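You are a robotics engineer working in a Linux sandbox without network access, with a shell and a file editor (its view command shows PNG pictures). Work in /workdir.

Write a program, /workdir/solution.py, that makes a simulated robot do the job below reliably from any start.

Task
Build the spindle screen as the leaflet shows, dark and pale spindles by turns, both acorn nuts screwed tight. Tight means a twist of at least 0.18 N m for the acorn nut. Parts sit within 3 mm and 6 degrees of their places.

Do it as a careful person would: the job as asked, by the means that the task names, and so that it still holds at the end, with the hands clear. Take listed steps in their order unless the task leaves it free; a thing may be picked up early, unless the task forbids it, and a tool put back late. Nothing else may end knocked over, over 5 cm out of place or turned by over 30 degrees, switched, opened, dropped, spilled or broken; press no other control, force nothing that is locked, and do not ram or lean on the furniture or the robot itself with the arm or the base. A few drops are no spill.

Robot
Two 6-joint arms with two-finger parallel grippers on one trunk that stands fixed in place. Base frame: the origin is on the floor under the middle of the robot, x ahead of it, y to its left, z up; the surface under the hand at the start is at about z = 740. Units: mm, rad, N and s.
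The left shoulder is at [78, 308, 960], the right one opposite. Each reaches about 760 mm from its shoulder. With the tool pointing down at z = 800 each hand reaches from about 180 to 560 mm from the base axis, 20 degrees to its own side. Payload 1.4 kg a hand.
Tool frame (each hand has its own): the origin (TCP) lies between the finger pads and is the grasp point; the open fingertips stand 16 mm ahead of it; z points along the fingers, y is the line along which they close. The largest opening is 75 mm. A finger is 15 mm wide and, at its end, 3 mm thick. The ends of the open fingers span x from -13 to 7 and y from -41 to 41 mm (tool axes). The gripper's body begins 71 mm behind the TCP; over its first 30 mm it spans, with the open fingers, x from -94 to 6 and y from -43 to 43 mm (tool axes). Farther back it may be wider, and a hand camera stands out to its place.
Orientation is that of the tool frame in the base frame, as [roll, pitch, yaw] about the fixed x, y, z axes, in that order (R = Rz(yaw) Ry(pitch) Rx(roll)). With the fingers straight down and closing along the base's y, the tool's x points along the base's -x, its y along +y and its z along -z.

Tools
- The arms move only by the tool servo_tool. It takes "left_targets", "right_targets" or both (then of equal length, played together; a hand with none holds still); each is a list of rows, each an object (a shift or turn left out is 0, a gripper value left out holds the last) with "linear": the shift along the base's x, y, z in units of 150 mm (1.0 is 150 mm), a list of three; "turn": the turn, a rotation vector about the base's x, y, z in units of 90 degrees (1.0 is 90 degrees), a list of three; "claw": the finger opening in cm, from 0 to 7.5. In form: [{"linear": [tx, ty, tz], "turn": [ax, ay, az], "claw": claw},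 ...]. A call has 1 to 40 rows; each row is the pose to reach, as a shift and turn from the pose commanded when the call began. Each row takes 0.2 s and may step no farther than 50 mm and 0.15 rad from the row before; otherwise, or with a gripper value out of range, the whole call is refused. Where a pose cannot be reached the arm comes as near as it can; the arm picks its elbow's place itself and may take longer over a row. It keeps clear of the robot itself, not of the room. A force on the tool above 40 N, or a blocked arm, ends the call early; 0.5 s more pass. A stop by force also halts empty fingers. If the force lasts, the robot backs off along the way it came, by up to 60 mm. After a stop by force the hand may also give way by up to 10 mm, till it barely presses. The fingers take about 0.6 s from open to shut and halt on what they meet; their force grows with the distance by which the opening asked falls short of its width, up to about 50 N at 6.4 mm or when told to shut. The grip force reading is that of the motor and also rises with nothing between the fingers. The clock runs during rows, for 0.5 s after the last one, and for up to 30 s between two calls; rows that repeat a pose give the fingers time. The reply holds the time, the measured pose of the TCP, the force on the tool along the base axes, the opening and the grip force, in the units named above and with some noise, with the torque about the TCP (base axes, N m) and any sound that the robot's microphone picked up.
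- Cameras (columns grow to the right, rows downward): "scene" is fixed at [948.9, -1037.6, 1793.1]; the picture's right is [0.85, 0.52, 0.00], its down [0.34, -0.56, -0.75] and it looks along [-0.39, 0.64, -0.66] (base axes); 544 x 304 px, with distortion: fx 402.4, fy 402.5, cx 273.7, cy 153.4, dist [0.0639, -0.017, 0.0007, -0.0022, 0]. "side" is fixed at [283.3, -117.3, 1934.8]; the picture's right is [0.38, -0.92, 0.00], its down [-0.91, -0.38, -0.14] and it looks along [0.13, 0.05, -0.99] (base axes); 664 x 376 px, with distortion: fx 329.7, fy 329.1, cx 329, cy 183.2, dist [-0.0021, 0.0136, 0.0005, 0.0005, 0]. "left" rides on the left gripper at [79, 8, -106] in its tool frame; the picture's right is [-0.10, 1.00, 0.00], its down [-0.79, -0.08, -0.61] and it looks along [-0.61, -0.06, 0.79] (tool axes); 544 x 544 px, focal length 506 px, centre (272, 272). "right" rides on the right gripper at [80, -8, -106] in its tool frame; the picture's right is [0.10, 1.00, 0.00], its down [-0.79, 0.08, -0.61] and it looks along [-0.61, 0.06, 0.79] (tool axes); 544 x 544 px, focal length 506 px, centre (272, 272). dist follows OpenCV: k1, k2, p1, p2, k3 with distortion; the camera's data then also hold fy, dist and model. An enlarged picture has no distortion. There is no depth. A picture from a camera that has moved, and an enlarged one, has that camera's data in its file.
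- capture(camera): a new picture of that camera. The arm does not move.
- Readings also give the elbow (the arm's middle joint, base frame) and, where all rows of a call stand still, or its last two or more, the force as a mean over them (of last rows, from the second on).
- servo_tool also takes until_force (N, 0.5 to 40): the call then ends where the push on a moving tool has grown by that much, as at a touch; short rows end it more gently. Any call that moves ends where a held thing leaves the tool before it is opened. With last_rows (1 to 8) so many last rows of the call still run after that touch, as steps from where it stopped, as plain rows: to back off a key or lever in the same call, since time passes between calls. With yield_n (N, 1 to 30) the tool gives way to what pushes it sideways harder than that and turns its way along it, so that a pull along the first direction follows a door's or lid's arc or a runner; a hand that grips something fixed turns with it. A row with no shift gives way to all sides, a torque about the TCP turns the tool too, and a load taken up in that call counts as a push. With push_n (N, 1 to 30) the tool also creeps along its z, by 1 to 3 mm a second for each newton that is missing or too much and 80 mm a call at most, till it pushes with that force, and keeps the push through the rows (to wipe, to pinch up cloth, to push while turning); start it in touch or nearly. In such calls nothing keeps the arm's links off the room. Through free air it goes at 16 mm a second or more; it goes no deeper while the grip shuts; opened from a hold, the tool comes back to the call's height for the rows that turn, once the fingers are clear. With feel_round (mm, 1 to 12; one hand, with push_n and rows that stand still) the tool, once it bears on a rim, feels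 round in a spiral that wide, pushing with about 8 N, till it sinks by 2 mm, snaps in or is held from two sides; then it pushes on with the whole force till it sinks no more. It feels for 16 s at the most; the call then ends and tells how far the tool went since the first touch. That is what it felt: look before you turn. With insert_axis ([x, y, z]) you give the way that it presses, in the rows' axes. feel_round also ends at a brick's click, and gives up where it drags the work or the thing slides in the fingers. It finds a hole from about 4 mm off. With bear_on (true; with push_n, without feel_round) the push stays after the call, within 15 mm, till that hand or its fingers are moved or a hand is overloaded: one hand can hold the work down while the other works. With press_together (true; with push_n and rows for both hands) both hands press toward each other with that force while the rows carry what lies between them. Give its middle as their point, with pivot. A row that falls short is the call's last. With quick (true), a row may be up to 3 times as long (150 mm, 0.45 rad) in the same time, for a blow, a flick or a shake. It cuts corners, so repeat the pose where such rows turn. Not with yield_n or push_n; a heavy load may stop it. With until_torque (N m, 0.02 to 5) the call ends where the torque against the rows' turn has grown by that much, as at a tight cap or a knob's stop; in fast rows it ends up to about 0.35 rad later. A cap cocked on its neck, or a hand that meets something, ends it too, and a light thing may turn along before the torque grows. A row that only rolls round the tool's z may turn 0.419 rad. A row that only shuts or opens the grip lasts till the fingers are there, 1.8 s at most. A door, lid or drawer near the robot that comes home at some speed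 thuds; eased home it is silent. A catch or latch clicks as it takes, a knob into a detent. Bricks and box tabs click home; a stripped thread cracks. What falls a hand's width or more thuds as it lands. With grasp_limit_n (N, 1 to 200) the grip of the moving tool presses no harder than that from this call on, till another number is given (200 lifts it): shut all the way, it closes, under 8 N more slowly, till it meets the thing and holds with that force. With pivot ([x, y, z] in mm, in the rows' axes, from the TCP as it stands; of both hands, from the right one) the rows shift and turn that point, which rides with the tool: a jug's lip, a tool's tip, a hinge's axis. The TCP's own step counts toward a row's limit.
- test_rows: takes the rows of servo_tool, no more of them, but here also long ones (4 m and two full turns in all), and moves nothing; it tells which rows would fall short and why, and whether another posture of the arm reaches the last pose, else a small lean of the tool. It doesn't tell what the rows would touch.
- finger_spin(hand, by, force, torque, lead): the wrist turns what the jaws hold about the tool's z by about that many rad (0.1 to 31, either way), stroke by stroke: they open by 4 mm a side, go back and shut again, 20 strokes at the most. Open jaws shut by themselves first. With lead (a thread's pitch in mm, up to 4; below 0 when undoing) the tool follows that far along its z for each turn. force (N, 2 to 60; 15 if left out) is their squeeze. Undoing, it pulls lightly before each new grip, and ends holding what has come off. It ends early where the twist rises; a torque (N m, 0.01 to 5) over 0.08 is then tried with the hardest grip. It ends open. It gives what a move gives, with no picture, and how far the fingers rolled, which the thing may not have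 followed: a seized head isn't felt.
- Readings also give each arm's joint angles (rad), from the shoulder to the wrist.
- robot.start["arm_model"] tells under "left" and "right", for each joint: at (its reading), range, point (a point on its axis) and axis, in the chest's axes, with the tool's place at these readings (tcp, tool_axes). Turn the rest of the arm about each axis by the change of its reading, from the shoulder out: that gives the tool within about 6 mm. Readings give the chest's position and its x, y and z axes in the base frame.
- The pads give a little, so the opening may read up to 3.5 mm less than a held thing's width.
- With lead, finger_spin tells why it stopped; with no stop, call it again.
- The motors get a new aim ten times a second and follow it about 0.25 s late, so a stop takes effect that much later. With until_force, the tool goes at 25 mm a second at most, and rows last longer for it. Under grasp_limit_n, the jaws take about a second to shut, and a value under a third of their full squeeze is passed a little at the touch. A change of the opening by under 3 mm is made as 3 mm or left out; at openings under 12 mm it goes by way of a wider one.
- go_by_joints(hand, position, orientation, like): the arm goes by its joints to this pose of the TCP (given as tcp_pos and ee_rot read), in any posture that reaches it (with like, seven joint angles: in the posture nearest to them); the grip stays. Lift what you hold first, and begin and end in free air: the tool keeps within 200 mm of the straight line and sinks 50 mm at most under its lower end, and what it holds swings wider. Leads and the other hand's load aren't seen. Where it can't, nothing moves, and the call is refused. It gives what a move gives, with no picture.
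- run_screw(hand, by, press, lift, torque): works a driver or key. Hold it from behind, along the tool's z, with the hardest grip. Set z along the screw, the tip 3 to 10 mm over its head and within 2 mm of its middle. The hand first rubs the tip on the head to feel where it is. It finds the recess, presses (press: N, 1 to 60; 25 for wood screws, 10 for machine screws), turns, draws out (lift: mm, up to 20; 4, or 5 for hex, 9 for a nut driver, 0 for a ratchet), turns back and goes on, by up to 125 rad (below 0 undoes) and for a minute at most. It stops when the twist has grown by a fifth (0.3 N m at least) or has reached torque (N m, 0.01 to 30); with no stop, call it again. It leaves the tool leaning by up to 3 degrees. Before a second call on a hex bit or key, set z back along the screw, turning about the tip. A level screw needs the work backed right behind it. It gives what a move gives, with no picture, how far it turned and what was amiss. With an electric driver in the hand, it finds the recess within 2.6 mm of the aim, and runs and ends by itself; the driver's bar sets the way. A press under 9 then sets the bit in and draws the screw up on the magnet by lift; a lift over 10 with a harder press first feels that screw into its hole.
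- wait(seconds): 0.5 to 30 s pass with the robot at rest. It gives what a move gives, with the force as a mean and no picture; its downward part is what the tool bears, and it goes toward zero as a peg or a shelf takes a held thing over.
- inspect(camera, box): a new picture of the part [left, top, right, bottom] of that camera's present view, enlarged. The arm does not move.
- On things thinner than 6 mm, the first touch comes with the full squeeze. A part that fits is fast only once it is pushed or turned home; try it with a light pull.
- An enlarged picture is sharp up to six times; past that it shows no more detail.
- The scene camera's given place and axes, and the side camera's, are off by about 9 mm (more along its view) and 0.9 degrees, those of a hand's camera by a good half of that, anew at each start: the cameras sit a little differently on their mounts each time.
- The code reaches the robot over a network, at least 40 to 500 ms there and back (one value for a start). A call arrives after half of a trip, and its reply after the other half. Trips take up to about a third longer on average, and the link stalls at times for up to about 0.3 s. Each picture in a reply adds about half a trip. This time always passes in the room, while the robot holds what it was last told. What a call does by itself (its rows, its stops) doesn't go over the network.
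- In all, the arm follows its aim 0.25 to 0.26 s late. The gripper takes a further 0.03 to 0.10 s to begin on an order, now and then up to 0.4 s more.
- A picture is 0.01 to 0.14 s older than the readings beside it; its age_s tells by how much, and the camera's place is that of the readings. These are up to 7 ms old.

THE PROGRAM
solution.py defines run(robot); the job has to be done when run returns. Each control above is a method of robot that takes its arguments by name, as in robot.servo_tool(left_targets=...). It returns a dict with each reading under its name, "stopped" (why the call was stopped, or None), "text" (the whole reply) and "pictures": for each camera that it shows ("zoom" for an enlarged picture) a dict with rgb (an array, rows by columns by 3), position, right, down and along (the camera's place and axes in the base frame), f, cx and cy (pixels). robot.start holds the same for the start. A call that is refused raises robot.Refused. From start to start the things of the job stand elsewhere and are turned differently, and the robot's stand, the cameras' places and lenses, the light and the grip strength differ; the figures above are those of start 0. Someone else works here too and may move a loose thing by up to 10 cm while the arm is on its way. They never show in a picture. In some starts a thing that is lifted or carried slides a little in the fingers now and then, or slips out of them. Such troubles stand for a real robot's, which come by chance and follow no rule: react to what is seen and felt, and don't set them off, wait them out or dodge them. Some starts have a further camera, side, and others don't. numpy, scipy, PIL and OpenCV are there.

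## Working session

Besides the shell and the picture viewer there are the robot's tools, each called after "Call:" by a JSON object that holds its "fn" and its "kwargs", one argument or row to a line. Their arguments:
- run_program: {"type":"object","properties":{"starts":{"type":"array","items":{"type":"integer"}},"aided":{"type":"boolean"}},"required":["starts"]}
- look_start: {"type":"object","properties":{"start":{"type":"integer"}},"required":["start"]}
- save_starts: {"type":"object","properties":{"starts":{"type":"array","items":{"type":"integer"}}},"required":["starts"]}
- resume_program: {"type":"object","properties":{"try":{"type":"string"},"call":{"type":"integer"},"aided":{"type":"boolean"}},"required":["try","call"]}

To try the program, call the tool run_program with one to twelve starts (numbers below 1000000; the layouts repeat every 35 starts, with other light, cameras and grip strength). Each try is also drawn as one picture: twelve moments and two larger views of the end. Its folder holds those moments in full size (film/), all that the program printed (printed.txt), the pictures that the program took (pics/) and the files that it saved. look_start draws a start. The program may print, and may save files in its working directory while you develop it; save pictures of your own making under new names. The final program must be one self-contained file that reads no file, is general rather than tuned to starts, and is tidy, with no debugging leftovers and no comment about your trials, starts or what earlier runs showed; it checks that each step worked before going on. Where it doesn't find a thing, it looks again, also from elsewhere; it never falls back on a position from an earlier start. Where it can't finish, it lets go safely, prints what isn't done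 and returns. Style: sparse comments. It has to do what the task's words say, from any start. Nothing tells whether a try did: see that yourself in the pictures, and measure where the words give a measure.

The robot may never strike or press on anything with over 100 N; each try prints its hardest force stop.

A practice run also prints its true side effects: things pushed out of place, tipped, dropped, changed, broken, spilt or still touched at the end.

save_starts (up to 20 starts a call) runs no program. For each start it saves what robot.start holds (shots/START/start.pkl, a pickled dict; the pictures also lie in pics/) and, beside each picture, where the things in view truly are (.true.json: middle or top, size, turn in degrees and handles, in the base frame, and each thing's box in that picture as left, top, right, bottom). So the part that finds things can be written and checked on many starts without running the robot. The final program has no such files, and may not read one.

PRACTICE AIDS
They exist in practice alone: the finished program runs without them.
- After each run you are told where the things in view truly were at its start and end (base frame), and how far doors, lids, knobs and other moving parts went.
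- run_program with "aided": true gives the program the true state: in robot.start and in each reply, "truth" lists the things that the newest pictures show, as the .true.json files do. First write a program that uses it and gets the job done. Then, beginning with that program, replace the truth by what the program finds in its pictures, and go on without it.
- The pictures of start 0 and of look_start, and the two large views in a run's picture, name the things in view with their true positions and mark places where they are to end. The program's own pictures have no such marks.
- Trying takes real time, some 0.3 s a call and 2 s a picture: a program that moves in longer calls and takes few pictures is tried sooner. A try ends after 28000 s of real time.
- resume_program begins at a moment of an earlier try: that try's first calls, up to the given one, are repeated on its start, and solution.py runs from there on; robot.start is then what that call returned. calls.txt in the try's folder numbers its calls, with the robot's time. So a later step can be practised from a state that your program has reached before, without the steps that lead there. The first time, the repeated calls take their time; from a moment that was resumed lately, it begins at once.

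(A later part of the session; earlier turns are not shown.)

```bash
cd /workdir; cat dev/src/1_base.py dev/src/2_arm.py
```

```text
"""Builds the spindle screen.

One Kalman filter holds the poses of the parts and the errors of arms and cameras. Pictures
correct it by fitting the parts' outlines; every move is planned and checked against it.
"""
import itertools
from contextlib import suppress
from functools import partial

import cv2
import numpy as np
from numpy.linalg import inv, norm
from scipy.spatial import ConvexHull, cKDTree
from scipy.spatial.transform import Rotation

TABLE = 740.0
UP = np.array([0.0, 0.0, 1.0])
DEG = np.pi / 180

# Sizes of the kit, in mm. Each part's frame lies under its middle, with x along its length.
HOLES = 42.0 * np.arange(-3, 4)
ROD_X, ROD_TOP = 168.0, 207.0
PLINTH_TOP, RAIL_HEIGHT = 34.0, 22.0
LOWER_LEVEL, UPPER_LEVEL = 92.0, 172.0
THREAD_START, PITCH, NUT_HOME = 201.0, 1.25, UPPER_LEVEL + RAIL_HEIGHT
NUT_OPENING, TIGHT = 45.0, 0.18
PIN, SPINDLE_LENGTH = 10.0, 78.0
SLOTS = [(x, -27.5) for x in (-75, -25, 25, 75)] + [(x, 27.5) for x in (-50, 0, 50)]
SPINDLE_END = [(2.4, 0), (4, 3), (4, 10), (7.5, 10), (7.5, 14), (5, 17.5)]
SPINDLE_HALF = {
    "dark": SPINDLE_END + [(5.6, 23), (7.5, 27), (5.1, 29.6), (9.1, 34), (9.8, 39)],
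    "pale": SPINDLE_END + [(8, 21), (9, 26), (7.7, 30.8), (4.8, 35), (8, 37), (8, 39)],
}
ROD_PROFILE = [(5, PLINTH_TOP), (5, 191), (4, 193), (4, 205.5), (3, ROD_TOP)]
NUT_PROFILE = [(10.5, 0), (12.4, 2), (13.1, 5), (13.5, 14), (10.6, 24.5), (5, 30), (0.3, 35.6)]


class Trouble(Exception):
    """A step that could not be done, and the part that should be looked at again."""

    def __init__(self, message, suspect=None):
        super().__init__(message)
        self.suspect = suspect


# ---------------------------------------------------------------- geometry

def unit(v):
    return v / (norm(v, axis=-1, keepdims=True) + 1e-12)


def rot(vector):
    return cv2.Rodrigues(np.array(vector, float))[0]


def rotvec(R):
    return Rotation.from_matrix(R).as_rotvec()


def pose(p=(0, 0, 0), R=np.eye(3)):
    T = np.eye(4)
    T[:3, :3], T[:3, 3] = R, p
    return T


def flat(x, y, yaw, z=TABLE):
    return pose((x, y, z), rot(yaw * UP))


def raised(T, height):
    return pose(height * UP) @ T


def apply(T, X):
    return np.asarray(X, float) @ T[..., :3, :3].swapaxes(-1, -2) + (T[:3, 3] if T.ndim == 2 else T[:, None, :3, 3])


def difference(A, B):
    """The shift and the turn that take pose A to pose B."""
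    return np.r_[B[:3, 3] - A[:3, 3], rotvec(B[:3, :3] @ A[:3, :3].T)]


def shifted(T, change):
    return pose(T[:3, 3] + change[:3], rot(change[3:]) @ T[:3, :3])


def way(A, B):
    change = difference(A, B)
    return max(norm(change[:3]), 200 * norm(change[3:]))


def between(A, B, count):
    change = difference(A, B)
    return [shifted(A, change * (k + 1) / count) for k in range(count)]


def line(A, B, step=20.0):
    return between(A, B, int(way(A, B) / step) + 1)


def backed(T, distance):
    return T @ pose((0, 0, -distance))


def wrap(angle, period=2 * np.pi):
    return (angle + period / 2) % period - period / 2


def yaw_of(T):
    return np.arctan2(T[1, 0], T[0, 0])


def tilt_of(T):
    return np.arccos(np.clip(T[2, 2], -1, 1))


def tool_pose(p, heading, lean):
    """Fingers down and the camera looking along heading; lean swings the fingers that way."""
    return pose(p, rot(heading * UP) @ rot((0, -lean, 0)) @ np.diag([-1.0, 1.0, -1.0]))


def corners(lo, hi):
    return np.array(list(itertools.product(*zip(lo, hi))), float)


# A shape gives its outline from an eye as points, directions and outward normals, tells which
# points it hides, how far points are from it, and stands in for itself as a cloud of balls.

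class Hull:
    def __init__(self, points, lines=()):
        self.points, self.lines = np.array(points, float), lines
        planes = ConvexHull(self.points).equations
        self.planes = planes[np.unique(planes.round(4), axis=0, return_index=True)[1]]

    def outline(self, eye, step):
        found = []
        for a, b, first, last, count in self.lines:
            a, b = self.points[a], self.points[b]
            X = a + np.linspace(first, last, count)[:, None] * (b - a)
            D = np.tile(unit(b - a), (count, 1))
            N = unit(np.cross(D, X - eye))
            found.append((X, D, N * np.sign(N @ (a - self.points.mean(0)))[:, None]))
        return found

    def heights(self, X):
        return X @ self.planes[:, :3].T + self.planes[:, 3]

    def distance(self, X):
        return self.heights(X).max(-1)

    def hides(self, X, eye, skin=0.05):
        a, b = self.heights(X) + skin, self.heights(eye) + skin
        t = a / np.where(np.abs(a - b) < 1e-9, 1e-9, a - b)
        enter, leave = np.where(a > 0, t, 0).max(1), np.where(b > 0, t, 1).min(1)
        return (enter < leave) & ~((a > 0) & (b > 0)).any(1)


class Box(Hull):
    def __init__(self, lo, hi, bevel=0.0):
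        super().__init__(corners(lo, hi))
        self.lo, self.hi, self.bevel = np.array(lo, float), np.array(hi, float), bevel

    def outline(self, eye, step):
        lo, hi, found = self.lo + self.bevel, self.hi - self.bevel, []
        for a, sb, sc in itertools.product(range(3), (-1, 1), (-1, 1)):
            b, c = (a + 1) % 3, (a + 2) % 3
            p = np.zeros(3)
            p[b], p[c] = (hi if sb > 0 else lo)[b], (hi if sc > 0 else lo)[c]
            faces = int(sb * (eye[b] - p[b]) > 0) + int(sc * (eye[c] - p[c]) > 0)
            if faces == 1 or (faces == 2 and not self.bevel):
                t = np.arange(lo[a] + step / 2, hi[a], step)
                D = np.tile(np.eye(3)[a], (len(t), 1))
                X = p + t[:, None] * D
                N = unit(np.cross(D, X - eye))
                N *= np.sign(N[:, b] * sb + N[:, c] * sc + 1e-9)[:, None]
                found.append((X + self.bevel * N, D, N))
        return found

    def hides(self, X, eye):
        return super().hides(X, eye, 0.3 * self.bevel + 0.05)

    def balls(self):
        x, y = (np.linspace(a, b, int((b - a) / 14) + 2) for a, b in zip(self.lo[:2], self.hi[:2]))
        return np.array([(a, b, self.hi[2], 0) for a in x for b in y])


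class Rim:
    def __init__(self, at, radius):
        self.at, self.radius = np.array(at, float), radius

    def outline(self, eye, step):
        if eye[2] - self.at[2] < 0.2 * norm(eye - self.at) or step > 2.5 * self.radius:
            return []
        a = np.arange(16) * np.pi / 8
        N = np.c_[np.cos(a), np.sin(a), 0 * a]
        return [(self.at + self.radius * N, np.cross(UP, N), N)]


class Lathe:
    def __init__(self, profile, at=(0, 0, 0)):
        self.r, self.z = np.array(profile, float).T
        self.at = np.array(at, float)
        self.levels = np.unique(np.r_[np.arange(self.z[0], self.z[-1]), self.z])
        self.radii = np.maximum(*(np.interp(self.levels + d, self.z, self.r) for d in (-1e-3, 1e-3)))
        self.points = self.at + np.array([(r * np.cos(a), r * np.sin(a), z)
                                          for r, z in profile for a in np.arange(8) * np.pi / 4])

    def outline(self, eye, step):
        e = eye - self.at
        r, z = np.r_[0, self.r, 0], np.r_[self.z[0], self.z, self.z[-1]]
        dr, dz = np.diff(r), np.diff(z)
        length = np.hypot(dr, dz) + 1e-9
        nr, nz = dz / length, -dr / length
        # Each cone face is in view within this angle of the eye's bearing.
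        cosine = (nr * r[:-1] - nz * (e[2] - z[:-1])) / (np.maximum(nr, 1e-6) * (np.hypot(*e[:2]) + 1e-9))
        span = np.arccos(np.clip(cosine, -1, 1))
        rows = []
        for k in range(len(dr)):
            if abs(cosine[k]) < 1 and length[k] > 0.8:
                n = int(np.ceil(length[k] / (step if length[k] > 30 else 0.5 * step)))
                rows += [(r[k] + t * dr[k], z[k] + t * dz[k], span[k], nr[k], nz[k], 0)
                         for t in (np.arange(n) + 0.5) / n]
            if k and dr[k - 1] * dz[k] > dz[k - 1] * dr[k]:
                n = int(abs(span[k] - span[k - 1]) * r[k] / (0.5 * step) + 0.5)
                rows += [(r[k], z[k], span[k - 1] + t * (span[k] - span[k - 1]), nr[k] + nr[k - 1], nz[k] + nz[k - 1], 1)
                         for t in (np.arange(n) + 0.5) / max(n, 1)]
        if not rows:
            return []
        r, z, span, nr, nz, ring = np.tile(rows, (2, 1)).T
        bearing = np.arctan2(e[1], e[0]) + span * np.repeat([1, -1], len(rows))
        c, s = np.cos(bearing), np.sin(bearing)
        X = np.c_[r * c, r * s, z] + self.at
        D = np.where(ring[:, None] > 0, np.c_[-s, c, 0 * c], np.c_[-nz * c, -nz * s, nr])
        N = unit(np.cross(D, X - eye))
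        N *= np.sign((N * np.c_[nr * c, nr * s, nz]).sum(1))[:, None]
        beside = X + 0.5 * N
        free = ~self.hides(beside + 100 * unit(beside - eye), eye)
        return [(X[free], D[free], N[free])]

    def distance(self, X):
        X = X - self.at
        beyond = np.maximum(self.z[0] - X[..., 2], X[..., 2] - self.z[-1])
        return np.maximum(np.hypot(X[..., 0], X[..., 1]) - np.interp(X[..., 2], self.levels, self.radii), beyond)

    def hides(self, X, eye):
        P, d = X - self.at, eye - X
        t = np.clip(-(P[:, :2] * d[:, :2]).sum(1) / ((d[:, :2] ** 2).sum(1) + 1e-9), 0, 1)
        nearest = P + t[:, None] * d
        gap = np.hypot(nearest[:, 0], nearest[:, 1])
        hidden = gap < np.interp(nearest[:, 2], self.levels, self.radii, 0, 0)
        k = np.flatnonzero((gap < self.r.max()) & ~hidden)
        P, d = P[k], d[k]
        t = (self.levels - P[:, 2:]) / np.where(np.abs(d[:, 2:]) < 1e-6, 1e-6, d[:, 2:])
        inside = np.hypot(P[:, :1] + t * d[:, :1], P[:, 1:2] + t * d[:, 1:2]) < self.radii
        hidden[k] = (inside & (t > 0) & (t < 1)).any(1)
        return hidden

    def balls(self):
        z = np.arange(self.z[-1] - 3, self.z[0], -6.0)
        return np.c_[self.at + np.outer(z, UP), np.interp(z, self.levels, self.radii)]


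# ---------------------------------------------------------------- what is known, and how well

class Belief:
    """Joint Gaussian over small errors of all frames."""

    def __init__(self):
        self.frames, self.P = [], np.zeros((0, 0))

    def add(self, frame, count):
        self.frames.append(frame)
        self.P = np.pad(self.P, (0, count))
        return np.arange(len(self.P) - count, len(self.P))

    def nudge(self, delta):
        for frame in self.frames:
            if delta[frame.slots].any():
                frame.nudge(delta[frame.slots])

    def posterior(self, information):
        P = np.linalg.solve(np.eye(len(self.P)) + self.P @ information, self.P)
        return (P + P.T) / 2

    def save(self):
        return self.P.copy(), [dict(vars(frame)) for frame in self.frames]

    def restore(self, saved):
        self.P = saved[0].copy()
        for frame, values in zip(self.frames, saved[1]):
            vars(frame).update(values)


def spread(across, up, tilt, turn):
    """Standard deviations of a pose, from mm and degrees."""
    return np.array([across, across, up, tilt * DEG, tilt * DEG, turn * DEG])


class Frame:
    def __init__(self, belief, parent, T, sd):
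        self.belief, self.slots = belief, belief.add(self, len(sd))
        self.place(parent, T, sd)

    def place(self, parent, T, sd):
        self.parent, self.T = parent, T
        self.belief.P[self.slots], self.belief.P[:, self.slots] = 0, 0
        self.loosen(sd)

    def attach(self, parent):
        """Hands the frame to a new parent as it stands, with what is known of it."""
        A = self.twists() - (0 if parent is None else parent.twists())
        self.parent, self.T = parent, self.world() if parent is None else inv(parent.world()) @ self.world()
        J = np.eye(len(self.belief.P))
        J[self.slots] = np.linalg.solve(self.own_twists(), A)
        self.belief.P = J @ self.belief.P @ J.T

    def loosen(self, sd):
        self.belief.P[self.slots, self.slots] += np.square(sd)

    def nudge(self, delta):
        self.T = self.T @ pose(delta[:3], rot(delta[3:]))

    def world(self):
        return self.T if self.parent is None else self.parent.world() @ self.T

    def own_twists(self):
        W = self.world()
        axes = W[:3, :3].T
        return np.block([[axes, 0 * axes], [np.cross(W[:3, 3], axes), axes]]).T

    def twists(self):
        """How each error moves this frame: a point X goes by v + w x X, with (v, w) a column."""
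        A = np.zeros((6, len(self.belief.P))) if self.parent is None else self.parent.twists()
        A[:, self.slots] = self.own_twists()
        return A

    def doubt(self, other, point):
        """Largest standard deviation of one of this frame's points, relative to another frame."""
        A = self.twists() - other.twists()
        A = A[:3] + np.cross(A[3:].T, apply(self.world(), point)).T
        return np.sqrt(np.linalg.eigvalsh(A @ self.belief.P @ A.T)[-1])


class Body(Frame):
    def __init__(self, belief, name, solids, rims=(), patches=()):
        super().__init__(belief, None, pose(), np.zeros(6))
        self.name, self.solids, self.rims, self.patches = name, solids, list(rims), patches
        self.known = False
        self.points = np.vstack([solid.points for solid in solids])
        self.balls = np.vstack([solid.balls() for solid in solids if not type(solid) is Hull] or [np.zeros((0, 4))])

    def put(self, parent, T, sd):
        self.place(parent, T, sd)
        self.known = True

    def present(self):
        return self.known and (not isinstance(self.parent, Body) or self.parent.present())

    def root(self):
        return self.parent.root() if isinstance(self.parent, Body) else self

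    def at(self, *point):
        return apply(self.world(), point or (0, 0, 0))

    def cloud(self, T=None):
        return np.c_[apply(self.world() if T is None else T, self.balls[:, :3]), self.balls[:, 3]]


class Trunk:
    """The robot's platform, shoulders and mast."""

    def __init__(self, front):
        self.platform = Box((-300, -432, 795), (front, 432, 859))
        posts = [(60, -300, 1010, 42), (60, 300, 1010, 42), (-45, 0, 1500, 52)]
        self.solids = [self.platform] + [Lathe([(r, 859), (r, top)], (x, y, 0)) for x, y, top, r in posts]
        rim = [(front, y) for y in range(-432, 433, 9)] + [(x, y) for x in range(0, front, 9) for y in (-432, 432)]
        self.cloud = np.array([(x, y, z, 0) for x, y in rim for z in (795, 859)] +
                              [(x, y, z, r) for x, y, top, r in posts for z in range(870, top - 10, 20)], float)


# With a margin for what the cameras don't know of its place, and as the robot's own guard has it.
TRUNK, GUARD = Trunk(170), Trunk(162)


def make_plinth(belief):
    solids = [Box((-200, -50, 0), (200, 50, 20), 4), Box((-190, -26, 20), (190, 26, PLINTH_TOP))]
    rods = [Lathe(ROD_PROFILE, (x, 0, 0)) for x in (-ROD_X, ROD_X)]
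    return Body(belief, "plinth", solids + rods, [Rim((x, 0, PLINTH_TOP), 4.2) for x in HOLES],
                [("red", np.vstack([solid.points for solid in solids]))])


def make_rail(belief, inlaid):
    rims = [Rim((x, 0, RAIL_HEIGHT), 5.9 if inlaid else 5.7) for x in (-ROD_X, ROD_X)]
    if inlaid:
        bar, slab = Box((-185, -13, 0), (185, 13, 13)), Box((-190, -17, 13), (190, 17, RAIL_HEIGHT))
        inlay = corners((-145, -10, RAIL_HEIGHT), (145, 10, RAIL_HEIGHT))
        return Body(belief, "inlaid rail", [slab, bar], rims,
                    [("red", np.vstack([bar.points, slab.points])), ("bright", inlay)])
    bar = Box((-185, -13, 0), (185, 13, RAIL_HEIGHT))
    rims += [Rim((x, 0, RAIL_HEIGHT), 4.5) for x in HOLES]
    return Body(belief, "pierced rail", [bar], rims, [("red", bar.points)])


def make_rack(belief, shade):
    block = Box((-98, -50, 0), (98, 50, 20))
    return Body(belief, shade + " rack", [block], [], [("yellow", block.points)])


def make_spindle(belief, shade):
    half = SPINDLE_HALF[shade]
    profile = half + [(r, SPINDLE_LENGTH - z) for r, z in half[-2::-1]]
    return Body(belief, shade + " spindle", [Lathe(profile)])


def make_nut(belief):
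    acorn = Lathe(NUT_PROFILE)
    return Body(belief, "nut", [acorn], [], [("yellow", acorn.points)])


# ---------------------------------------------------------------- arms

# From each joint to the next, the joints' axes and their ranges.
LINKS = np.array([(0, 0, 0), (20, 0, 0), (0, 0, 264), (-60, 0, 245), (0, 0, 74), (0, 0, 0), (44, 0, 166.4)])
AXES = np.eye(3)[[2, 1, 1, 1, 0, 2]]
LOWEST = np.array([-2.5, -1.53, 0.03, -1.536, -1.53, -2.06])
HIGHEST = np.array([2.5, 2.05, 3.04, 1.536, 1.53, 2.06])

# One finger, with y counted from its pad, and the edges of it that the hand's camera sees.
FINGER = np.array([(6.19, 0, 16), (6.65, 2.74, 16.94), (6.64, 7.65, -11.1), (6.6, 24.59, -51.69),
                   (-17.03, 0, 2.18), (-4.4, 0, 16), (-57.28, 2.75, -42.03), (6.19, 0, -58), (-70, 0, -58),
                   (-70, 25, -58), (6.6, 25, -58), (-4.4, 2.74, 16.5)])
FINGER_EDGES = [(1, 2, 0.15, 0.85, 8), (2, 3, 0.1, 0.7, 12), (0, 1, 0.3, 0.7, 2), (5, 4, 0.3, 0.8, 3), (4, 6, 0.1, 0.9, 12)]
PALM = Box((-94, -46, -101), (7, 46, -57))
HAND_BALLS = np.array([(-44, 0, z, 33) for z in (-115, -140, -166)] + [(x, 0, -116, 12) for x in range(0, 71, 14)])


class Joints(Frame):
    """The arm's chain; its errors are offsets of the joints and their give under gravity."""

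    def __init__(self, belief, base):
        super().__init__(belief, base, pose(), DEG * np.array([0.3, 0.5, 0.7, 3, 0.7, 1.5, 0.04, 0.08, 0.2, 0.25]))
        self.errors = DEG * np.array([0, 0, 0, 0, 0, 0, 0.04, 0.1, 0.4, 0.5])
        self.q, self.load = np.zeros(6), 0.0

    @staticmethod
    def chain(q):
        """The six joints' frames and the tool's, along the first axis."""
        turns = Rotation.from_rotvec((q[..., None] * AXES).reshape(-1, 3)).as_matrix()
        frames = np.tile(np.eye(4), q.shape[:-1] + (7, 1, 1))
        frames[..., :3, 3], frames[..., :6, :3, :3] = LINKS, turns.reshape(q.shape + (3, 3))
        return np.array(list(itertools.accumulate(np.moveaxis(frames, -3, 0), np.matmul)))

    @staticmethod
    def solve(T):
        """Joint angles for tool poses, how many mm of stretch are to spare, and balls round the links."""
        R = T[..., :3, :3]
        wrist = T[..., :3, 3] - R @ LINKS[6]
        swing = np.arctan2(wrist[..., 1], wrist[..., 0])
        c, s = np.cos(swing)[..., None], np.sin(swing)[..., None]
        radial, across = c * R[..., 0, :] + s * R[..., 1, :], c * R[..., 1, :] - s * R[..., 0, :]
        pitch = np.arctan2(radial[..., 2], R[..., 2, 2]) % (2 * np.pi)
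        r = np.hypot(wrist[..., 0], wrist[..., 1]) - LINKS[1, 0] - LINKS[4, 2] * np.sin(pitch)
        z = wrist[..., 2] - LINKS[4, 2] * np.cos(pitch)
        upper, fore = LINKS[2, 2], norm(LINKS[3])
        bend = np.arccos(np.clip((r * r + z * z - upper ** 2 - fore ** 2) / (2 * upper * fore), -1, 1))
        shoulder = np.arctan2(r, z) - np.arctan2(fore * np.sin(bend), upper + fore * np.cos(bend))
        elbow = bend - np.arctan2(LINKS[3, 0], LINKS[3, 2])
        q = np.stack([swing, shoulder, elbow, pitch - shoulder - elbow, -np.arcsin(np.clip(across[..., 2], -1, 1)),
                      np.arctan2(across[..., 0], across[..., 1])], -1)
        top = upper * np.stack([np.sin(shoulder), np.cos(shoulder)])
        end = np.stack([r, z])
        motor = end + LINKS[4, 2] * np.stack([np.sin(pitch), np.cos(pitch)]) - 62 * np.stack([np.cos(pitch), -np.sin(pitch)])
        spots = [t * top for t in (0.2, 0.4, 0.6, 0.8)] + [top + t * (end - top) for t in np.linspace(0, 1, 7)] + [motor]
        out, up = np.moveaxis(np.array(spots), 0, -1)
        out = out + LINKS[1, 0]
        return q, upper + fore - np.hypot(r, z), np.stack([out * c, out * s, up, np.full_like(up, 40)], -1)

    def error_map(self, q):
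        F = self.chain(q)
        p = F[:, :3, 3]
        weights = [(1, (p[1] + p[2]) / 2, 12), (2, (p[2] + p[3]) / 2, 12), (3, p[4], 4),
                   (5, apply(F[6], (-45, 0, -100)), 10), (5, p[6], self.load)]
        M = np.eye(6, 10)
        for j in range(1, 5):
            moment = sum(np.cross(at - p[j], -newtons * UP) for link, at, newtons in weights if link >= j)
            M[j, 5 + j] = moment @ F[j, :3, :3] @ AXES[j] / 1000
        return M

    def nudge(self, delta):
        self.errors = self.errors + delta
        self.T = self.chain(self.q + self.map @ self.errors)[6]

    def follow(self, q):
        self.q, self.map = q, self.error_map(q)
        self.nudge(0)

    def own_twists(self):
        F = self.parent.world() @ self.chain(self.q + self.map @ self.errors)[:6]
        axes = np.einsum("jab,jb->ja", F[:, :3, :3], AXES)
        return np.c_[np.cross(F[:, :3, 3], axes), axes].T @ self.map


class Arm(Frame):
    """The true tool frame. Its own error is what the chain's model misses; that fades as it moves."""

    WANDER = spread(0.5, 0.5, 0.12, 0.15)

    def __init__(self, belief, name, start):
        self.name, self.side = name, 1 if name == "left" else -1
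        points = np.array(start["arm_model"][name]["point"]) + start["chest position"]
        self.foot = pose((points[0, 0], points[0, 1], points[1, 2]))
        self.base = Frame(belief, None, self.foot, [15, 4, 6, 0.2 * DEG, 0.8 * DEG, 0.2 * DEG])
        self.joints = Joints(belief, self.base)
        super().__init__(belief, self.joints, pose(), self.WANDER)
        self.reading, self.opening, self.held, self.calibrated = None, None, None, False
        self.update(start)
        self.command, self.lag, self.free_twists = self.reading, np.zeros(6), [0.1]
        self.mount = inv(self.reading) @ camera_pose(start["pictures"][name])
        self.camera = Frame(belief, self, self.mount, spread(4, 4, 0.5, 0.5))
        self.balls = np.vstack([HAND_BALLS, np.r_[apply(self.mount, (0, 0, -14)), 18]])

    def update(self, reply):
        opening = reply[self.name + "_opening"]
        if opening != self.opening:
            self.opening, self.fingers = opening, fingers_at(opening)
        self.force, self.twist = np.array(reply[self.name + "_wrist_force"]), reply[self.name + "_moment"][2]
        self.squeeze = reply[self.name + "_gripper_force"]
        R = Rotation.from_euler("xyz", reply[self.name + "_ee_rot"]).as_matrix()
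        self.read(pose(reply[self.name + "_tcp_pos"], R))

    def read(self, T):
        if self.reading is not None:
            keep = np.exp(-way(self.reading, T) / 25)
            self.T = pose(keep * self.T[:3, 3], rot(keep * rotvec(self.T[:3, :3])))
            self.belief.P[self.slots] *= keep
            self.belief.P[:, self.slots] *= keep
            self.loosen(self.WANDER * np.sqrt(1 - keep ** 2))
        self.reading = T
        self.joints.follow(Joints.solve(inv(self.foot) @ T)[0])

    def reading_for(self, T):
        """What the readings say when the tool is truly at T."""
        q = self.posture(T @ inv(self.T))
        errors = self.joints.error_map(q.reshape(-1, 6).mean(0)) @ self.joints.errors
        return self.foot @ Joints.chain(q - errors)[6]

    def reach(self, T):
        """About how many mm the poses lie inside the arm's reach, and the links' balls there."""
        q, spare, balls = Joints.solve(inv(self.base.T) @ T)
        q = q - self.joints.map @ self.joints.errors
        balls[..., :3] = apply(self.base.T, balls[..., :3])
        return np.minimum(spare - 4, 200 * np.minimum(q - LOWEST, HIGHEST - q).min(-1)), balls

    def posture(self, T):
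        return Joints.solve(inv(self.base.T) @ T)[0]

    def sweep(self, a, b):
        """Tool poses along a straight way through joint space."""
        probes = self.base.T @ Joints.chain(np.linspace(a, b, 5))[6]
        count = int(max(map(way, probes, probes[1:])) / 5) + 2
        return list(self.base.T @ Joints.chain(np.linspace(a, b, count)[1:])[6])

    def bearing(self, p):
        return np.arctan2(p[1] - self.foot[1, 3], p[0] - self.foot[0, 3])

    def hand_balls(self, poses):
        return np.dstack([apply(poses, self.balls[:, :3]), np.tile(self.balls[:, 3], (len(poses), 1))])

    def link_balls(self, T, margin=0.0):
        return np.vstack([self.reach(T)[1] + (0, 0, 0, margin), self.hand_balls(T[None])[0]])

    def cloud(self):
        ends = np.vstack([PALM.points] + [finger.points for finger in self.fingers])
        return np.vstack([self.link_balls(self.world(), 28), np.c_[apply(self.world(), ends), np.full(len(ends), 20)]])


def fingers_at(opening):
    """Each finger as two convex pieces, tip and root."""
    pieces = []
    for side in (1, -1):
        points = (FINGER + (0, opening / 2, 0)) * (1, side, 1)
        knee = np.array([(-29, side * opening / 2, -11.1), (-29, side * (opening / 2 + 7.65), -11.1),
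                         (6.19, side * opening / 2, -11.1), points[2]])
        pieces += [Hull(np.vstack([points[[0, 1, 4, 5, 11]], knee])), Hull(np.vstack([points[[3, 6, 7, 8, 9, 10]], knee]))]
    return pieces


def camera_pose(picture):
    u, _, v = np.linalg.svd(np.array([picture["right"], picture["down"], picture["along"]], float).T)
    return pose(picture["position"], u @ v)
```

```bash
cd /workdir; cat dev/src/3_vision.py dev/src/4_world.py
```

```text
# ---------------------------------------------------------------- pictures

class View:
    """A picture together with the frame of the camera that took it."""

    def __init__(self, name, picture, camera):
        self.name, self.camera, self.rgb = name, camera, picture["rgb"]
        self.f, self.centre = picture["f"], np.array([picture["cx"], picture["cy"]])
        self.size = np.array(self.rgb.shape[1::-1])
        self.light = cv2.GaussianBlur((self.rgb.astype(np.float32) / 255) ** 2.2, (0, 0), 0.7)
        self.maps, self.colours = {}, None

    def eye(self):
        return self.camera.world()[:3, 3]

    def project(self, X):
        C = apply(inv(self.camera.world()), X)
        depth = np.maximum(C[..., 2], 1e-3)
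        return C[..., :2] / depth[..., None] * self.f + self.centre, depth

    def covers(self, X, border=4):
        u, depth = self.project(X)
        return (depth > 20) & (u > border).all(-1) & (u < self.size - border).all(-1)

    def flow(self, X):
        """Pixel motion of points for a twist of their body."""
        u, depth = self.project(X)
        J = np.concatenate([np.tile(self.f * np.eye(2), (len(X), 1, 1)), (self.centre - u)[:, :, None]], 2)
        J = J / depth[:, None, None] @ self.camera.world()[:3, :3].T
        return np.concatenate([J, np.cross(X[:, None], J)], 2)

    def edges(self, u, normal, width):
        """Offset along the normal to the likeliest edge near each pixel, and that edge's strength."""
        reach = int(2 * width.max() + 1)
        k = np.arange(-reach - 0.5, reach + 0.75, 0.5)
        line = 0
        for aside in (-1.2, 0, 1.2):
            xy = (u - 0.5 + aside * normal[:, ::-1] * (-1, 1))[:, None] + k[:, None] * normal[:, None]
            line = line + cv2.remap(self.light, xy.astype(np.float32), None, cv2.INTER_CUBIC,
                                    borderMode=cv2.BORDER_REPLICATE) / 3
        level = 1.8 * (np.maximum(line, 0).mean((1, 2)) + 0.004) ** 0.55
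        G, k = contrast(line[:, 2:] - line[:, :-2]) / level[:, None], k[1:-1]
        peak = np.zeros(G.shape, bool)
        peak[:, 1:-1] = (G[:, 1:-1] >= G[:, 2:]) & (G[:, 1:-1] > G[:, :-2])
        merit = peak * G / (G + 0.02) * np.exp(-0.5 * (k / width[:, None]) ** 2)
        i, j = np.arange(len(u)), np.clip(merit.argmax(1), 1, len(k) - 2)
        a, b, c = G[i, j - 1], G[i, j], G[i, j + 1]
        return k[j] + 0.5 * np.clip(0.5 * (a - c) / (a - 2 * b + c - 1e-9), -1, 1), peak[i, j] * b

    def edge_maps(self, blur):
        """For eight directions, how much each pixel looks like an edge across that direction."""
        if blur not in self.maps:
            image = cv2.GaussianBlur(self.light, (0, 0), 0.8) ** 0.35
            gx, gy = (cv2.Sobel(image, cv2.CV_32F, a, 1 - a) / 8 for a in (1, 0))
            G = np.array([contrast(float(np.cos(a)) * gx + float(np.sin(a)) * gy) for a in np.arange(8) * np.pi / 8])
            G = G / (G + 0.02)
            self.maps[blur] = np.array([np.pad(cv2.GaussianBlur(g, (0, 0), blur), 1) for g in G - 0.8 * np.roll(G, 4, 0)])
        return self.maps[blur]

    def tints(self, X):
        """Log red/green, log green/blue and brightness where a grid of points shows."""
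        image = cv2.GaussianBlur(self.rgb.astype(np.float32), (0, 0), 0.7) + 4
        u = np.clip(self.project(X)[0] - 0.5, -9, 9999).astype(np.float32)
        r, g, b = cv2.split(cv2.remap(image, u, None, cv2.INTER_LINEAR, borderMode=cv2.BORDER_REPLICATE))
        return np.log(r / g), np.log(g / b), g


def contrast(change):
    grey = change.mean(-1)
    return np.sqrt(grey ** 2 + 6 * ((change - grey[..., None]) ** 2).mean(-1))


class Grid:
    """Cells over the table top, as seen from above."""

    CELL = 3.0
    ORIGIN = np.array([90.0, -720.0])
    SHAPE = (270, 480)

    @classmethod
    def points(cls, height):
        xy = np.moveaxis(np.indices(cls.SHAPE), 0, -1) * cls.CELL + cls.ORIGIN
        return np.dstack([xy, np.full(cls.SHAPE, TABLE + height)])

    @classmethod
    def cells(cls, X):
        return np.round((X[..., :2] - cls.ORIGIN) / cls.CELL).astype(int)

    @staticmethod
    def fill(image, cells, value=1):
        return cv2.fillConvexPoly(image, cv2.convexHull(np.int32(cells[:, ::-1])), value)

    @classmethod
    def cover(cls, shapes):
        mask = np.zeros(cls.SHAPE, np.uint8)
        for points in shapes:
            cls.fill(mask, cls.cells(points))
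        return mask > 0

    @classmethod
    def distance(cls, mask):
        return cls.CELL * np.minimum(cv2.distanceTransform(np.uint8(mask == 0), cv2.DIST_L2, 5), 999)

    @classmethod
    def grown(cls, mask, mm):
        return cls.distance(mask) <= mm

    @classmethod
    def read(cls, image, X):
        return image[tuple(np.moveaxis(np.clip(cls.cells(X), 0, np.subtract(cls.SHAPE, 1)), -1, 0))]


class Vision:
    GOOD = 0.42
    LEVEL = 11.0

    def __init__(self, belief, arms, bodies):
        self.belief, self.arms, self.bodies = belief, arms, bodies
        self.random = np.random.default_rng(0)
        self.table_tint = {}

    def hidden(self, view, X, bodies=()):
        eye = view.eye()
        hidden = TRUNK.platform.hides(X, eye)
        for frame, solids in [(b, b.solids) for b in bodies] + [(a, a.fingers + [PALM]) for a in self.arms]:
            back = inv(frame.world())
            local, local_eye = apply(back, X), apply(back, eye)
            for solid in solids:
                hidden |= solid.hides(local, local_eye)
        depth = norm(X - eye, axis=1)
        ray = (X - eye) / depth[:, None]
        for arm in self.arms:
            for ball in arm.link_balls(arm.world()) if view.camera.parent is not arm else ():
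                along = ray @ (ball[:3] - eye)
                hidden |= (along > 0) & (along < depth) & (((ball[:3] - eye) ** 2).sum() - along ** 2 < (ball[3] + 8) ** 2)
        return hidden

    def outlines(self, view, bodies, screened=True):
        """For each body in view: points of its outline in its own frame, and their normals in the picture."""
        eye, rows, near = view.eye(), [], []
        for body in self.bodies if screened else bodies:
            W = body.world()
            if not body.present() or not view.covers(apply(W, np.vstack([body.points, body.balls[:, :3]])), -150).any():
                continue
            near.append(body)
            step = np.clip(10 * norm(W[:3, 3] - eye) / view.f, 3, 14)
            for shape in body.solids + body.rims if body in bodies else ():
                for X, D, N in shape.outline(apply(inv(W), eye), step):
                    rows.append(np.c_[X, apply(W, X), D @ W[:3, :3].T, N @ W[:3, :3].T, np.full(len(X), len(near) - 1)])
        rows = np.vstack(rows + [np.zeros((0, 13))])
        rows = rows[view.covers(rows[:, 3:6])]
        if screened and len(rows):
            X = rows[:, 3:6]
            rows = rows[~self.hidden(view, X + 0.4 * rows[:, 9:12] + 0.5 * unit(eye - X), near)]
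        along = view.project(rows[:, 3:6] + 0.1 * rows[:, 6:9])[0] - view.project(rows[:, 3:6])[0]
        normal = unit(along[:, ::-1] * (1, -1))
        return {body: (rows[k, :3], normal[k]) for i, body in enumerate(near) if (k := rows[:, 12] == i).sum() >= 6}

    def align(self, view, outlines, P):
        """Random search over the few ways in which these outlines may be far off, as P has it."""
        X = np.vstack([apply(body.world(), local) for body, (local, _) in outlines.items()])
        normal = np.vstack([n for _, n in outlines.values()])
        owner = np.repeat(np.arange(len(outlines)), [len(n) for _, n in outlines.values()])
        k = self.random.permutation(len(X))[:300]
        A = np.array([body.twists() - view.camera.twists() for body in outlines])
        G = (view.flow(X[k]) @ A[owner[k]]).reshape(2 * len(k), -1)
        variance, modes = np.linalg.eigh(G @ P @ G.T) if len(k) < 60 else self.main_modes(G, P)
        keep = np.flatnonzero(variance > 1.8 ** 2 * len(k))[::-1][:6]
        if not len(keep):
            return np.zeros(len(P)), P
        modes, size = modes[:, keep], np.sqrt(variance[keep])
        pixels = size / np.sqrt(len(k))
        u = view.project(X[k])[0]
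        direction = np.round(np.arctan2(normal[k, 1], normal[k, 0]) / (np.pi / 8)).astype(int) % 8
        z = 1.3 * self.random.normal(size=(int(np.clip(30 * np.prod(pixels / 1.5), 300, 9000)), len(keep)))
        for blur, stride in ((3.0, 3.0), (3.0, 2.0), (1.2, 1.2), (1.2, 0.6), (1.2, 0.0)):
            v = np.clip(u + (z @ (modes * size).T).reshape(len(z), -1, 2) + 1, 0, view.size + 1).astype(int)
            merit = view.edge_maps(blur)[direction, v[..., 1], v[..., 0]].mean(1) - 0.002 * (z * z).sum(1)
            best = z[np.argsort(-merit)[:25]]
            z = np.vstack([best, np.repeat(best, 40, 0) + self.random.normal(size=(1000, len(keep))) * stride / pixels])
        gain = P @ G.T @ modes / size
        return gain @ best[0], P - gain * (1 - (1.5 / pixels) ** 2) @ gain.T

    @staticmethod
    def main_modes(G, P):
        Q, R = np.linalg.qr(G)
        variance, modes = np.linalg.eigh(R @ P @ R.T)
        return variance, Q @ modes

    def fit(self, view, bodies, first_guess=None, screened=True):
        """Fits the bodies' outlines to the picture. Gives each one's match, and the surprise in it."""
        belief = self.belief
        moved, P = np.zeros(len(belief.P)), belief.P if first_guess is None else first_guess
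        outlines = self.outlines(view, bodies, screened)
        standing = [body for body in outlines if not any(body.parent is arm for arm in self.arms)]
        for group in [standing, standing] + [[body] for body in outlines]:
            if any(self.blur(view, body, outlines[body][0], P) > 3 for body in group if body in outlines):
                delta, narrowed = self.align(view, {body: outlines[body] for body in group if body in outlines}, P)
                belief.nudge(delta)
                moved = moved + delta
                P = narrowed + (0.02 * P if group is standing else 0)
                if group is standing:
                    outlines = self.outlines(view, bodies, screened)
        match, surprise = {}, 0.0
        for k, width in enumerate((4, 3, 2.2, 1.6, 1.2, 1, 1)):
            if k in (0, 4):
                outlines = self.outlines(view, bodies, screened)
            information, pull, match = np.zeros(P.shape), np.zeros(len(P)), {}
            for body, (local, normal) in outlines.items():
                X, A = apply(body.world(), local), body.twists() - view.camera.twists()
                u, depth = view.project(X)
                rough = np.hypot(0.8, 0.12 * view.f / depth)
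                offset, strength = view.edges(u, normal, np.hypot(width, 0.5 * rough))
                weight = strength / (strength + 0.02) / (1 + (offset / (0.55 * width)) ** 2) / rough ** 2
                weight *= min(1.0, 80 / len(X)) / width
                H = np.einsum("ni,nij->nj", normal, view.flow(X))
                normal_matrix = H.T @ (weight[:, None] * H)
                information += A.T @ normal_matrix @ A
                pull += A.T @ (H.T @ (weight * offset) + normal_matrix @ A @ moved)
                match[body] = np.mean((np.abs(offset) < rough) * np.clip(strength / 0.015 - 0.4, 0, 1)), len(X)
            P = belief.posterior(information)
            belief.nudge(P @ pull - moved)
            moved = P @ pull
            surprise = moved @ (pull - information @ moved)
        belief.P = P
        return match, surprise

    @staticmethod
    def blur(view, body, local, P):
        H = view.flow(apply(body.world(), local[::4])).reshape(-1, 6)
        A = body.twists() - view.camera.twists()
        return np.sqrt(2 * np.mean((H @ (A @ P @ A.T) * H).sum(1)))

    def colours(self, view):
        """What each cell of the table looks like, as masks."""
        if view.colours is None or way(view.colours[0], view.camera.world()) > 2:
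            view.colours = view.camera.world(), self.classify(view)
        return view.colours[1]

    def classify(self, view):
        X = Grid.points(self.LEVEL)
        seen = view.covers(X, 1)
        seen[seen] = ~self.hidden(view, X[seen])
        a, b, level = view.tints(X)
        if view.name not in self.table_tint:
            k = seen & (X[..., 0] > 250) & (level > 45)
            counts, *bins = np.histogram2d(a[k], b[k], 70, [(-0.7, 0.7)] * 2)
            i, j = np.unravel_index(cv2.GaussianBlur(counts, (0, 0), 1).argmax(), counts.shape)
            k &= np.hypot(a - bins[0][i] - 0.01, b - bins[1][j] - 0.01) < 0.06
            self.table_tint[view.name] = [np.median(c[k]) for c in (a, b, level)]
        a0, b0, level0 = self.table_tint[view.name]
        a, b = a - a0, b - b0
        table = seen & (np.abs(a + b) < 0.2) & (np.abs(a - b) < 0.2)
        red = seen & (a > 0.36) & (a > 0.2 + 0.42 * b)
        yellow = seen & ~red & (b > 0.42) & (a > 0.15)
        bright = seen & ~(table | red | yellow) & (level > 0.4 * level0)
        return {"table": table, "red": red, "yellow": yellow, "bright": bright}

    def shadow(self, view, X):
        """Where points seem to lie on the level that the search looks at."""
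        eye = view.eye()
        return eye + (X - eye) * ((TABLE + self.LEVEL - eye[2]) / np.minimum(X[:, 2] - eye[2], -20))[:, None]

    def search(self, view, colours, body, top, near=None):
        """Best place of a standing body by colour: its merit, its pose, and how sure that is."""
        X = Grid.points(0)
        allowed = Grid.grown(top, 6) if near is None else norm(X - near[:3, 3], axis=2) < 135
        taken = Grid.cover(self.shadow(view, apply(other.world(), solid.points))
                           for other in self.bodies if other is not body and other.present() for solid in other.solids)
        taken = Grid.grown(taken, 3) & ~colours["table"]
        free = ~taken & Grid.grown(top, 25)
        red, yellow, bright = (np.float32(colours[name] & free) for name in ("red", "yellow", "bright"))
        table, seen = np.float32(colours["table"]), np.float32(sum(colours.values()) > 0)
        likeness = {"red": red - 0.5 * yellow - 0.5 * bright, "yellow": yellow + 0.3 * red - 0.3 * bright,
                    "bright": bright + 0.5 * (yellow - red)}
        layers = [likeness[name] - table - 0.5 * seen * ~free for name, _ in body.patches]
        layers.append(table - red - yellow + 0.5 * seen * ~free * (1 - table))
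        hits = np.argwhere((likeness[body.patches[0][0]] > 0.5) & Grid.grown(allowed, np.abs(body.points).max()))
        if len(hits) < 12:
            return 0.0, pose(), np.zeros(3)
        half = int(np.hypot(*body.points[:, :2].max(0)) / Grid.CELL) + 18
        lo, hi = np.maximum(hits.min(0) - half // 2, 0), hits.max(0) + half // 2
        crop = np.s_[lo[0]:hi[0], lo[1]:hi[1]]
        middle = X[tuple(np.median(hits, 0).astype(int))][:2] if near is None else near[:2, 3]
        round_body = isinstance(body.solids[0], Lathe)
        yaws = np.arange(0, 180, 2.5) * DEG if near is None else yaw_of(near) + np.arange(-45, 46, 2.5) * DEG
        yaws = yaws[:1] if round_body else yaws
        merits = []
        for yaw in yaws:
            stencil = np.zeros((2 * half + 1,) * 2, np.uint8)
            for k, (_, points) in enumerate(body.patches):
                shape = self.shadow(view, apply(flat(*middle, yaw), points))[:, :2] - middle
                Grid.fill(stencil, np.round(shape / Grid.CELL) + half, k + 1)
            core = stencil * ~Grid.grown(stencil == 0, 4)
            parts = [core == k + 1 for k in range(len(body.patches))] + [Grid.grown(stencil, 14) & ~Grid.grown(stencil, 4)]
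            shares = [0.55 / len(body.patches)] * len(body.patches) + [0.45]
            merit = 0
            for layer, part, share in zip(layers, parts, shares):
                fits, shown = (cv2.filter2D(np.float32(image[crop]), -1, np.float32(part / max(part.sum(), 1)),
                                            borderType=cv2.BORDER_CONSTANT) for image in (layer, seen))
                merit = merit + share * fits * (0.7 / np.maximum(shown, 0.35) + 0.3)
            merits.append(merit)
        merits = np.where(allowed[crop], merits, -1)
        k, i, j = np.nonzero(merits >= merits.max() - 0.015)
        close = np.c_[X[crop][i, j, :2], yaws[k]]
        best = close[merits[k, i, j].argmax()]
        T = flat(*best)
        off = np.c_[(close[:, :2] - best[:2]) @ T[:2, :2], wrap(close[:, 2] - best[2], np.pi)]
        off = off[np.hypot(off[:, 0], off[:, 1]) < np.abs(body.points).max()]
        return merits.max(), T, np.hypot(np.sqrt((off ** 2).mean(0)), (4, 4, 1.5 * DEG))


class World(Vision):
    """The kit's parts, and how pictures find and follow them."""

    STANDING = spread(40, 0.05, 0.03, 10)
    SEATED = spread(0.25, 0.3, 1.0, 0)

    def __init__(self, start):
        belief = Belief()
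        arms = [Arm(belief, name, start) for name in ("left", "right")]
        self.cameras = {name: Frame(belief, None, camera_pose(picture), spread(8, 14, 0.8, 0.8))
                        for name, picture in start["pictures"].items() if name in ("scene", "side")}
        self.plinth, self.pierced, self.inlaid = make_plinth(belief), make_rail(belief, False), make_rail(belief, True)
        self.racks = {shade: make_rack(belief, shade) for shade in SPINDLE_HALF}
        self.nuts = [make_nut(belief) for _ in range(2)]
        self.loose = [self.plinth, self.pierced, self.inlaid, *self.racks.values(), *self.nuts]
        self.spindles = []
        for (shade, rack), (x, y) in itertools.product(self.racks.items(), SLOTS):
            self.spindles.append(make_spindle(belief, shade))
            self.spindles[-1].put(rack, pose((x, y, PIN)), self.SEATED)
        super().__init__(belief, arms, self.loose + self.spindles)
        self.bare = np.zeros(Grid.SHAPE, bool)

    def riders(self, body):
        return [other for other in self.bodies if other.parent is body and other.known]

    def family(self, body):
        return [body] + [kin for rider in self.riders(body) for kin in self.family(rider)]

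    def pooled(self, match, body):
        """The match of a body together with all that stands on it, and how many points that rests on."""
        rows = np.array([match[kin] for kin in self.family(body) if kin in match] + [(0, 1e-6)])
        return np.average(rows[:, 0], weights=np.minimum(rows[:, 1], 60)), rows[:, 1].sum()

    def calibrate_camera(self, arm, view):
        """Places a hand's camera by the fingers that it sees."""
        hulls = [Hull((FINGER + (0, arm.opening / 2, 0)) * (1, side, 1), FINGER_EDGES) for side in (1, -1)]
        fingers = Body(self.belief, "fingers", hulls)
        fingers.put(arm, pose(), np.zeros(6))
        saved = self.belief.save()
        if self.fit(view, [fingers], screened=False)[0].get(fingers, (0,))[0] < self.GOOD:
            self.belief.restore(saved)
            return False
        return True

    def study(self, view):
        """Updates the belief from a picture. Gives, for each body in view, whether it was there."""
        belief = self.belief
        for body in self.bodies:
            if body.present():
                body.loosen(spread(0.05, 0, 0, 0.02) if body.parent is None else
                            spread(0.15, 0.15, 0.2, 0.1) if body.parent in self.arms else spread(0.02, 0.02, 0.1, 0))
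        saved = belief.save()
        match, surprise = self.fit(view, self.bodies)
        poor = [body for body, (merit, _) in match.items() if merit < self.GOOD]
        if not poor and surprise < 45:
            return dict.fromkeys(match, True)
        belief.restore(saved)
        if surprise >= 45:
            for body in match:
                body.loosen(spread(3, 0, 0, 0.7) if body.parent is None else
                            spread(1.5, 1.5, 2, 1) if body.parent in self.arms else spread(0.2, 1, 1.5, 0))
            if view.camera.parent is not None:
                view.camera.parent.loosen(2 * Arm.WANDER)
        gone = [body for body in self.loose + self.spindles if body.parent is None and body.known
                and self.pooled(match, body)[0] < self.GOOD and self.pooled(match, body)[1] > 1]
        rest = [body for body in match if body not in poor and body.root() not in gone]
        there = dict.fromkeys(match, False)
        there.update(self.verdicts(self.fit(view, rest)[0]))
        for body in gone:
            if self.pooled(match, body)[1] >= 12:
                there.update(self.refit(view, body, spread(4, 0, 0, 1.2)) or self.find(view, body, body.T))
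        for body in poor:
            if body.parent is None:
                there[body] |= body not in gone
            elif not there[body] and (body.root() not in gone or there.get(body.root())):
                there.update(self.refit(view, body, spread(4, 5, 8, 3) if body.parent in self.arms else spread(0.3, 3, 2, 0)))
        for rack in self.racks.values():
            seen = [there[spindle] for spindle in self.riders(rack) if spindle in there]
            if there.get(rack) and len(seen) > 2 and np.mean(seen) < 0.5:
                there.update(self.find(view, rack, rack.T))
        return there

    def verdicts(self, match):
        return {body: merit >= self.GOOD for body, (merit, _) in match.items()}

    def refit(self, view, body, sd):
        saved = self.belief.save()
        body.loosen(sd)
        match = self.fit(view, self.family(body))[0]
        if self.pooled(match, body)[0] >= self.GOOD + 0.15:
            return {**self.verdicts(match), body: True}
        self.belief.restore(saved)
        return {}

    def table_top(self, colours=None):
        """The table's outline, as far as it has been seen."""
        bare = np.uint8(self.bare if colours is None else self.bare | colours["table"])
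        _, labels, stats, _ = cv2.connectedComponentsWithStats(cv2.morphologyEx(bare, cv2.MORPH_OPEN, np.ones((15, 15))))
        area = np.r_[0, stats[1:, cv2.CC_STAT_AREA]]
        cells = np.argwhere((area > 0.15 * area.max())[labels])
        return Grid.fill(np.zeros(Grid.SHAPE, np.uint8), cells) > 0 if len(cells) else bare > 0

    def find(self, view, body, near=None):
        """Looks for a standing body, anywhere or around its last place. Gives what was then matched."""
        saved, best = self.belief.save(), (self.GOOD + (0.16 if body is self.pierced else 0.08), None, {})
        body.known = False
        colours = self.colours(view)
        merit, T, sd = self.search(view, colours, body, self.table_top(colours), near)
        is_rack = body in self.racks.values()
        # With nothing else to mistake it for, a poorer likeness will do.
        unmistakable = near is not None or body is self.inlaid or sum(not other.known for other in self.loose) == 1
        likely = merit > (0.43 if unmistakable else 0.6) and sd[0] < 15
        if body in (self.pierced, self.inlaid):
            likely = likely and self.rail_at(view, colours, T) is body
        if is_rack and likely and near is None and all(len(self.riders(rack)) == 7 for rack in self.racks.values()):
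            body = self.racks[self.shade_at(view, colours, T)]
        if likely and not body.known:
            for turn in (0, np.pi) if is_rack or self.riders(body) else (0,):
                self.belief.restore(saved)
                body.put(None, T @ flat(0, 0, turn, 0), self.STANDING)
                B = np.linalg.solve(body.own_twists(), body.twists() - view.camera.twists())[[0, 1, 5]]
                start = self.belief.posterior(B.T / sd ** 2 @ B)
                match = self.fit(view, self.family(body), start)[0]
                if body in match and match[body][0] >= self.GOOD:
                    worth = 0.5 * match[body][0] + 0.5 * np.mean([m for m, _ in match.values()])
                    worth += 0.03 * np.cos(yaw_of(body.T) - yaw_of(saved[1][self.belief.frames.index(body)]["T"]))
                    if worth > best[0]:
                        best = worth, self.belief.save(), self.verdicts(match)
        self.belief.restore(best[1] or saved)
        return best[2]

    def rail_at(self, view, colours, T):
        """The pierced rail shows bare wood along the middle of its top."""
        X = self.shadow(view, apply(T, [(x, y, RAIL_HEIGHT) for x in range(-135, 136, 5) for y in (-3, 0, 3)]))
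        seen = Grid.read(sum(colours.values()) > 0, X)
        if seen.mean() < 0.15:
            return None
        return self.pierced if Grid.read(colours["red"], X)[seen].mean() > 0.5 else self.inlaid

    def shade_at(self, view, colours, T):
        """A rack with dark spindles shows patches of dark brown."""
        cells = Grid.cover([apply(T, corners((-95, -47, 0), (95, 47, 0)))])
        level = view.tints(Grid.points(self.LEVEL))[2]
        dark = colours["red"] & (level < 0.6 * np.median(level[cells & colours["yellow"]]))
        return "dark" if dark[cells].mean() > 0.05 else "pale"

    def explore(self, view):
        """Studies a picture, and searches all of it for the parts that are still missing."""
        there = self.study(view)
        for body in self.loose + list(self.racks.values()):
            if not body.known:
                there.update(self.find(view, body))
        self.bare |= self.colours(view)["table"]
        return there
```

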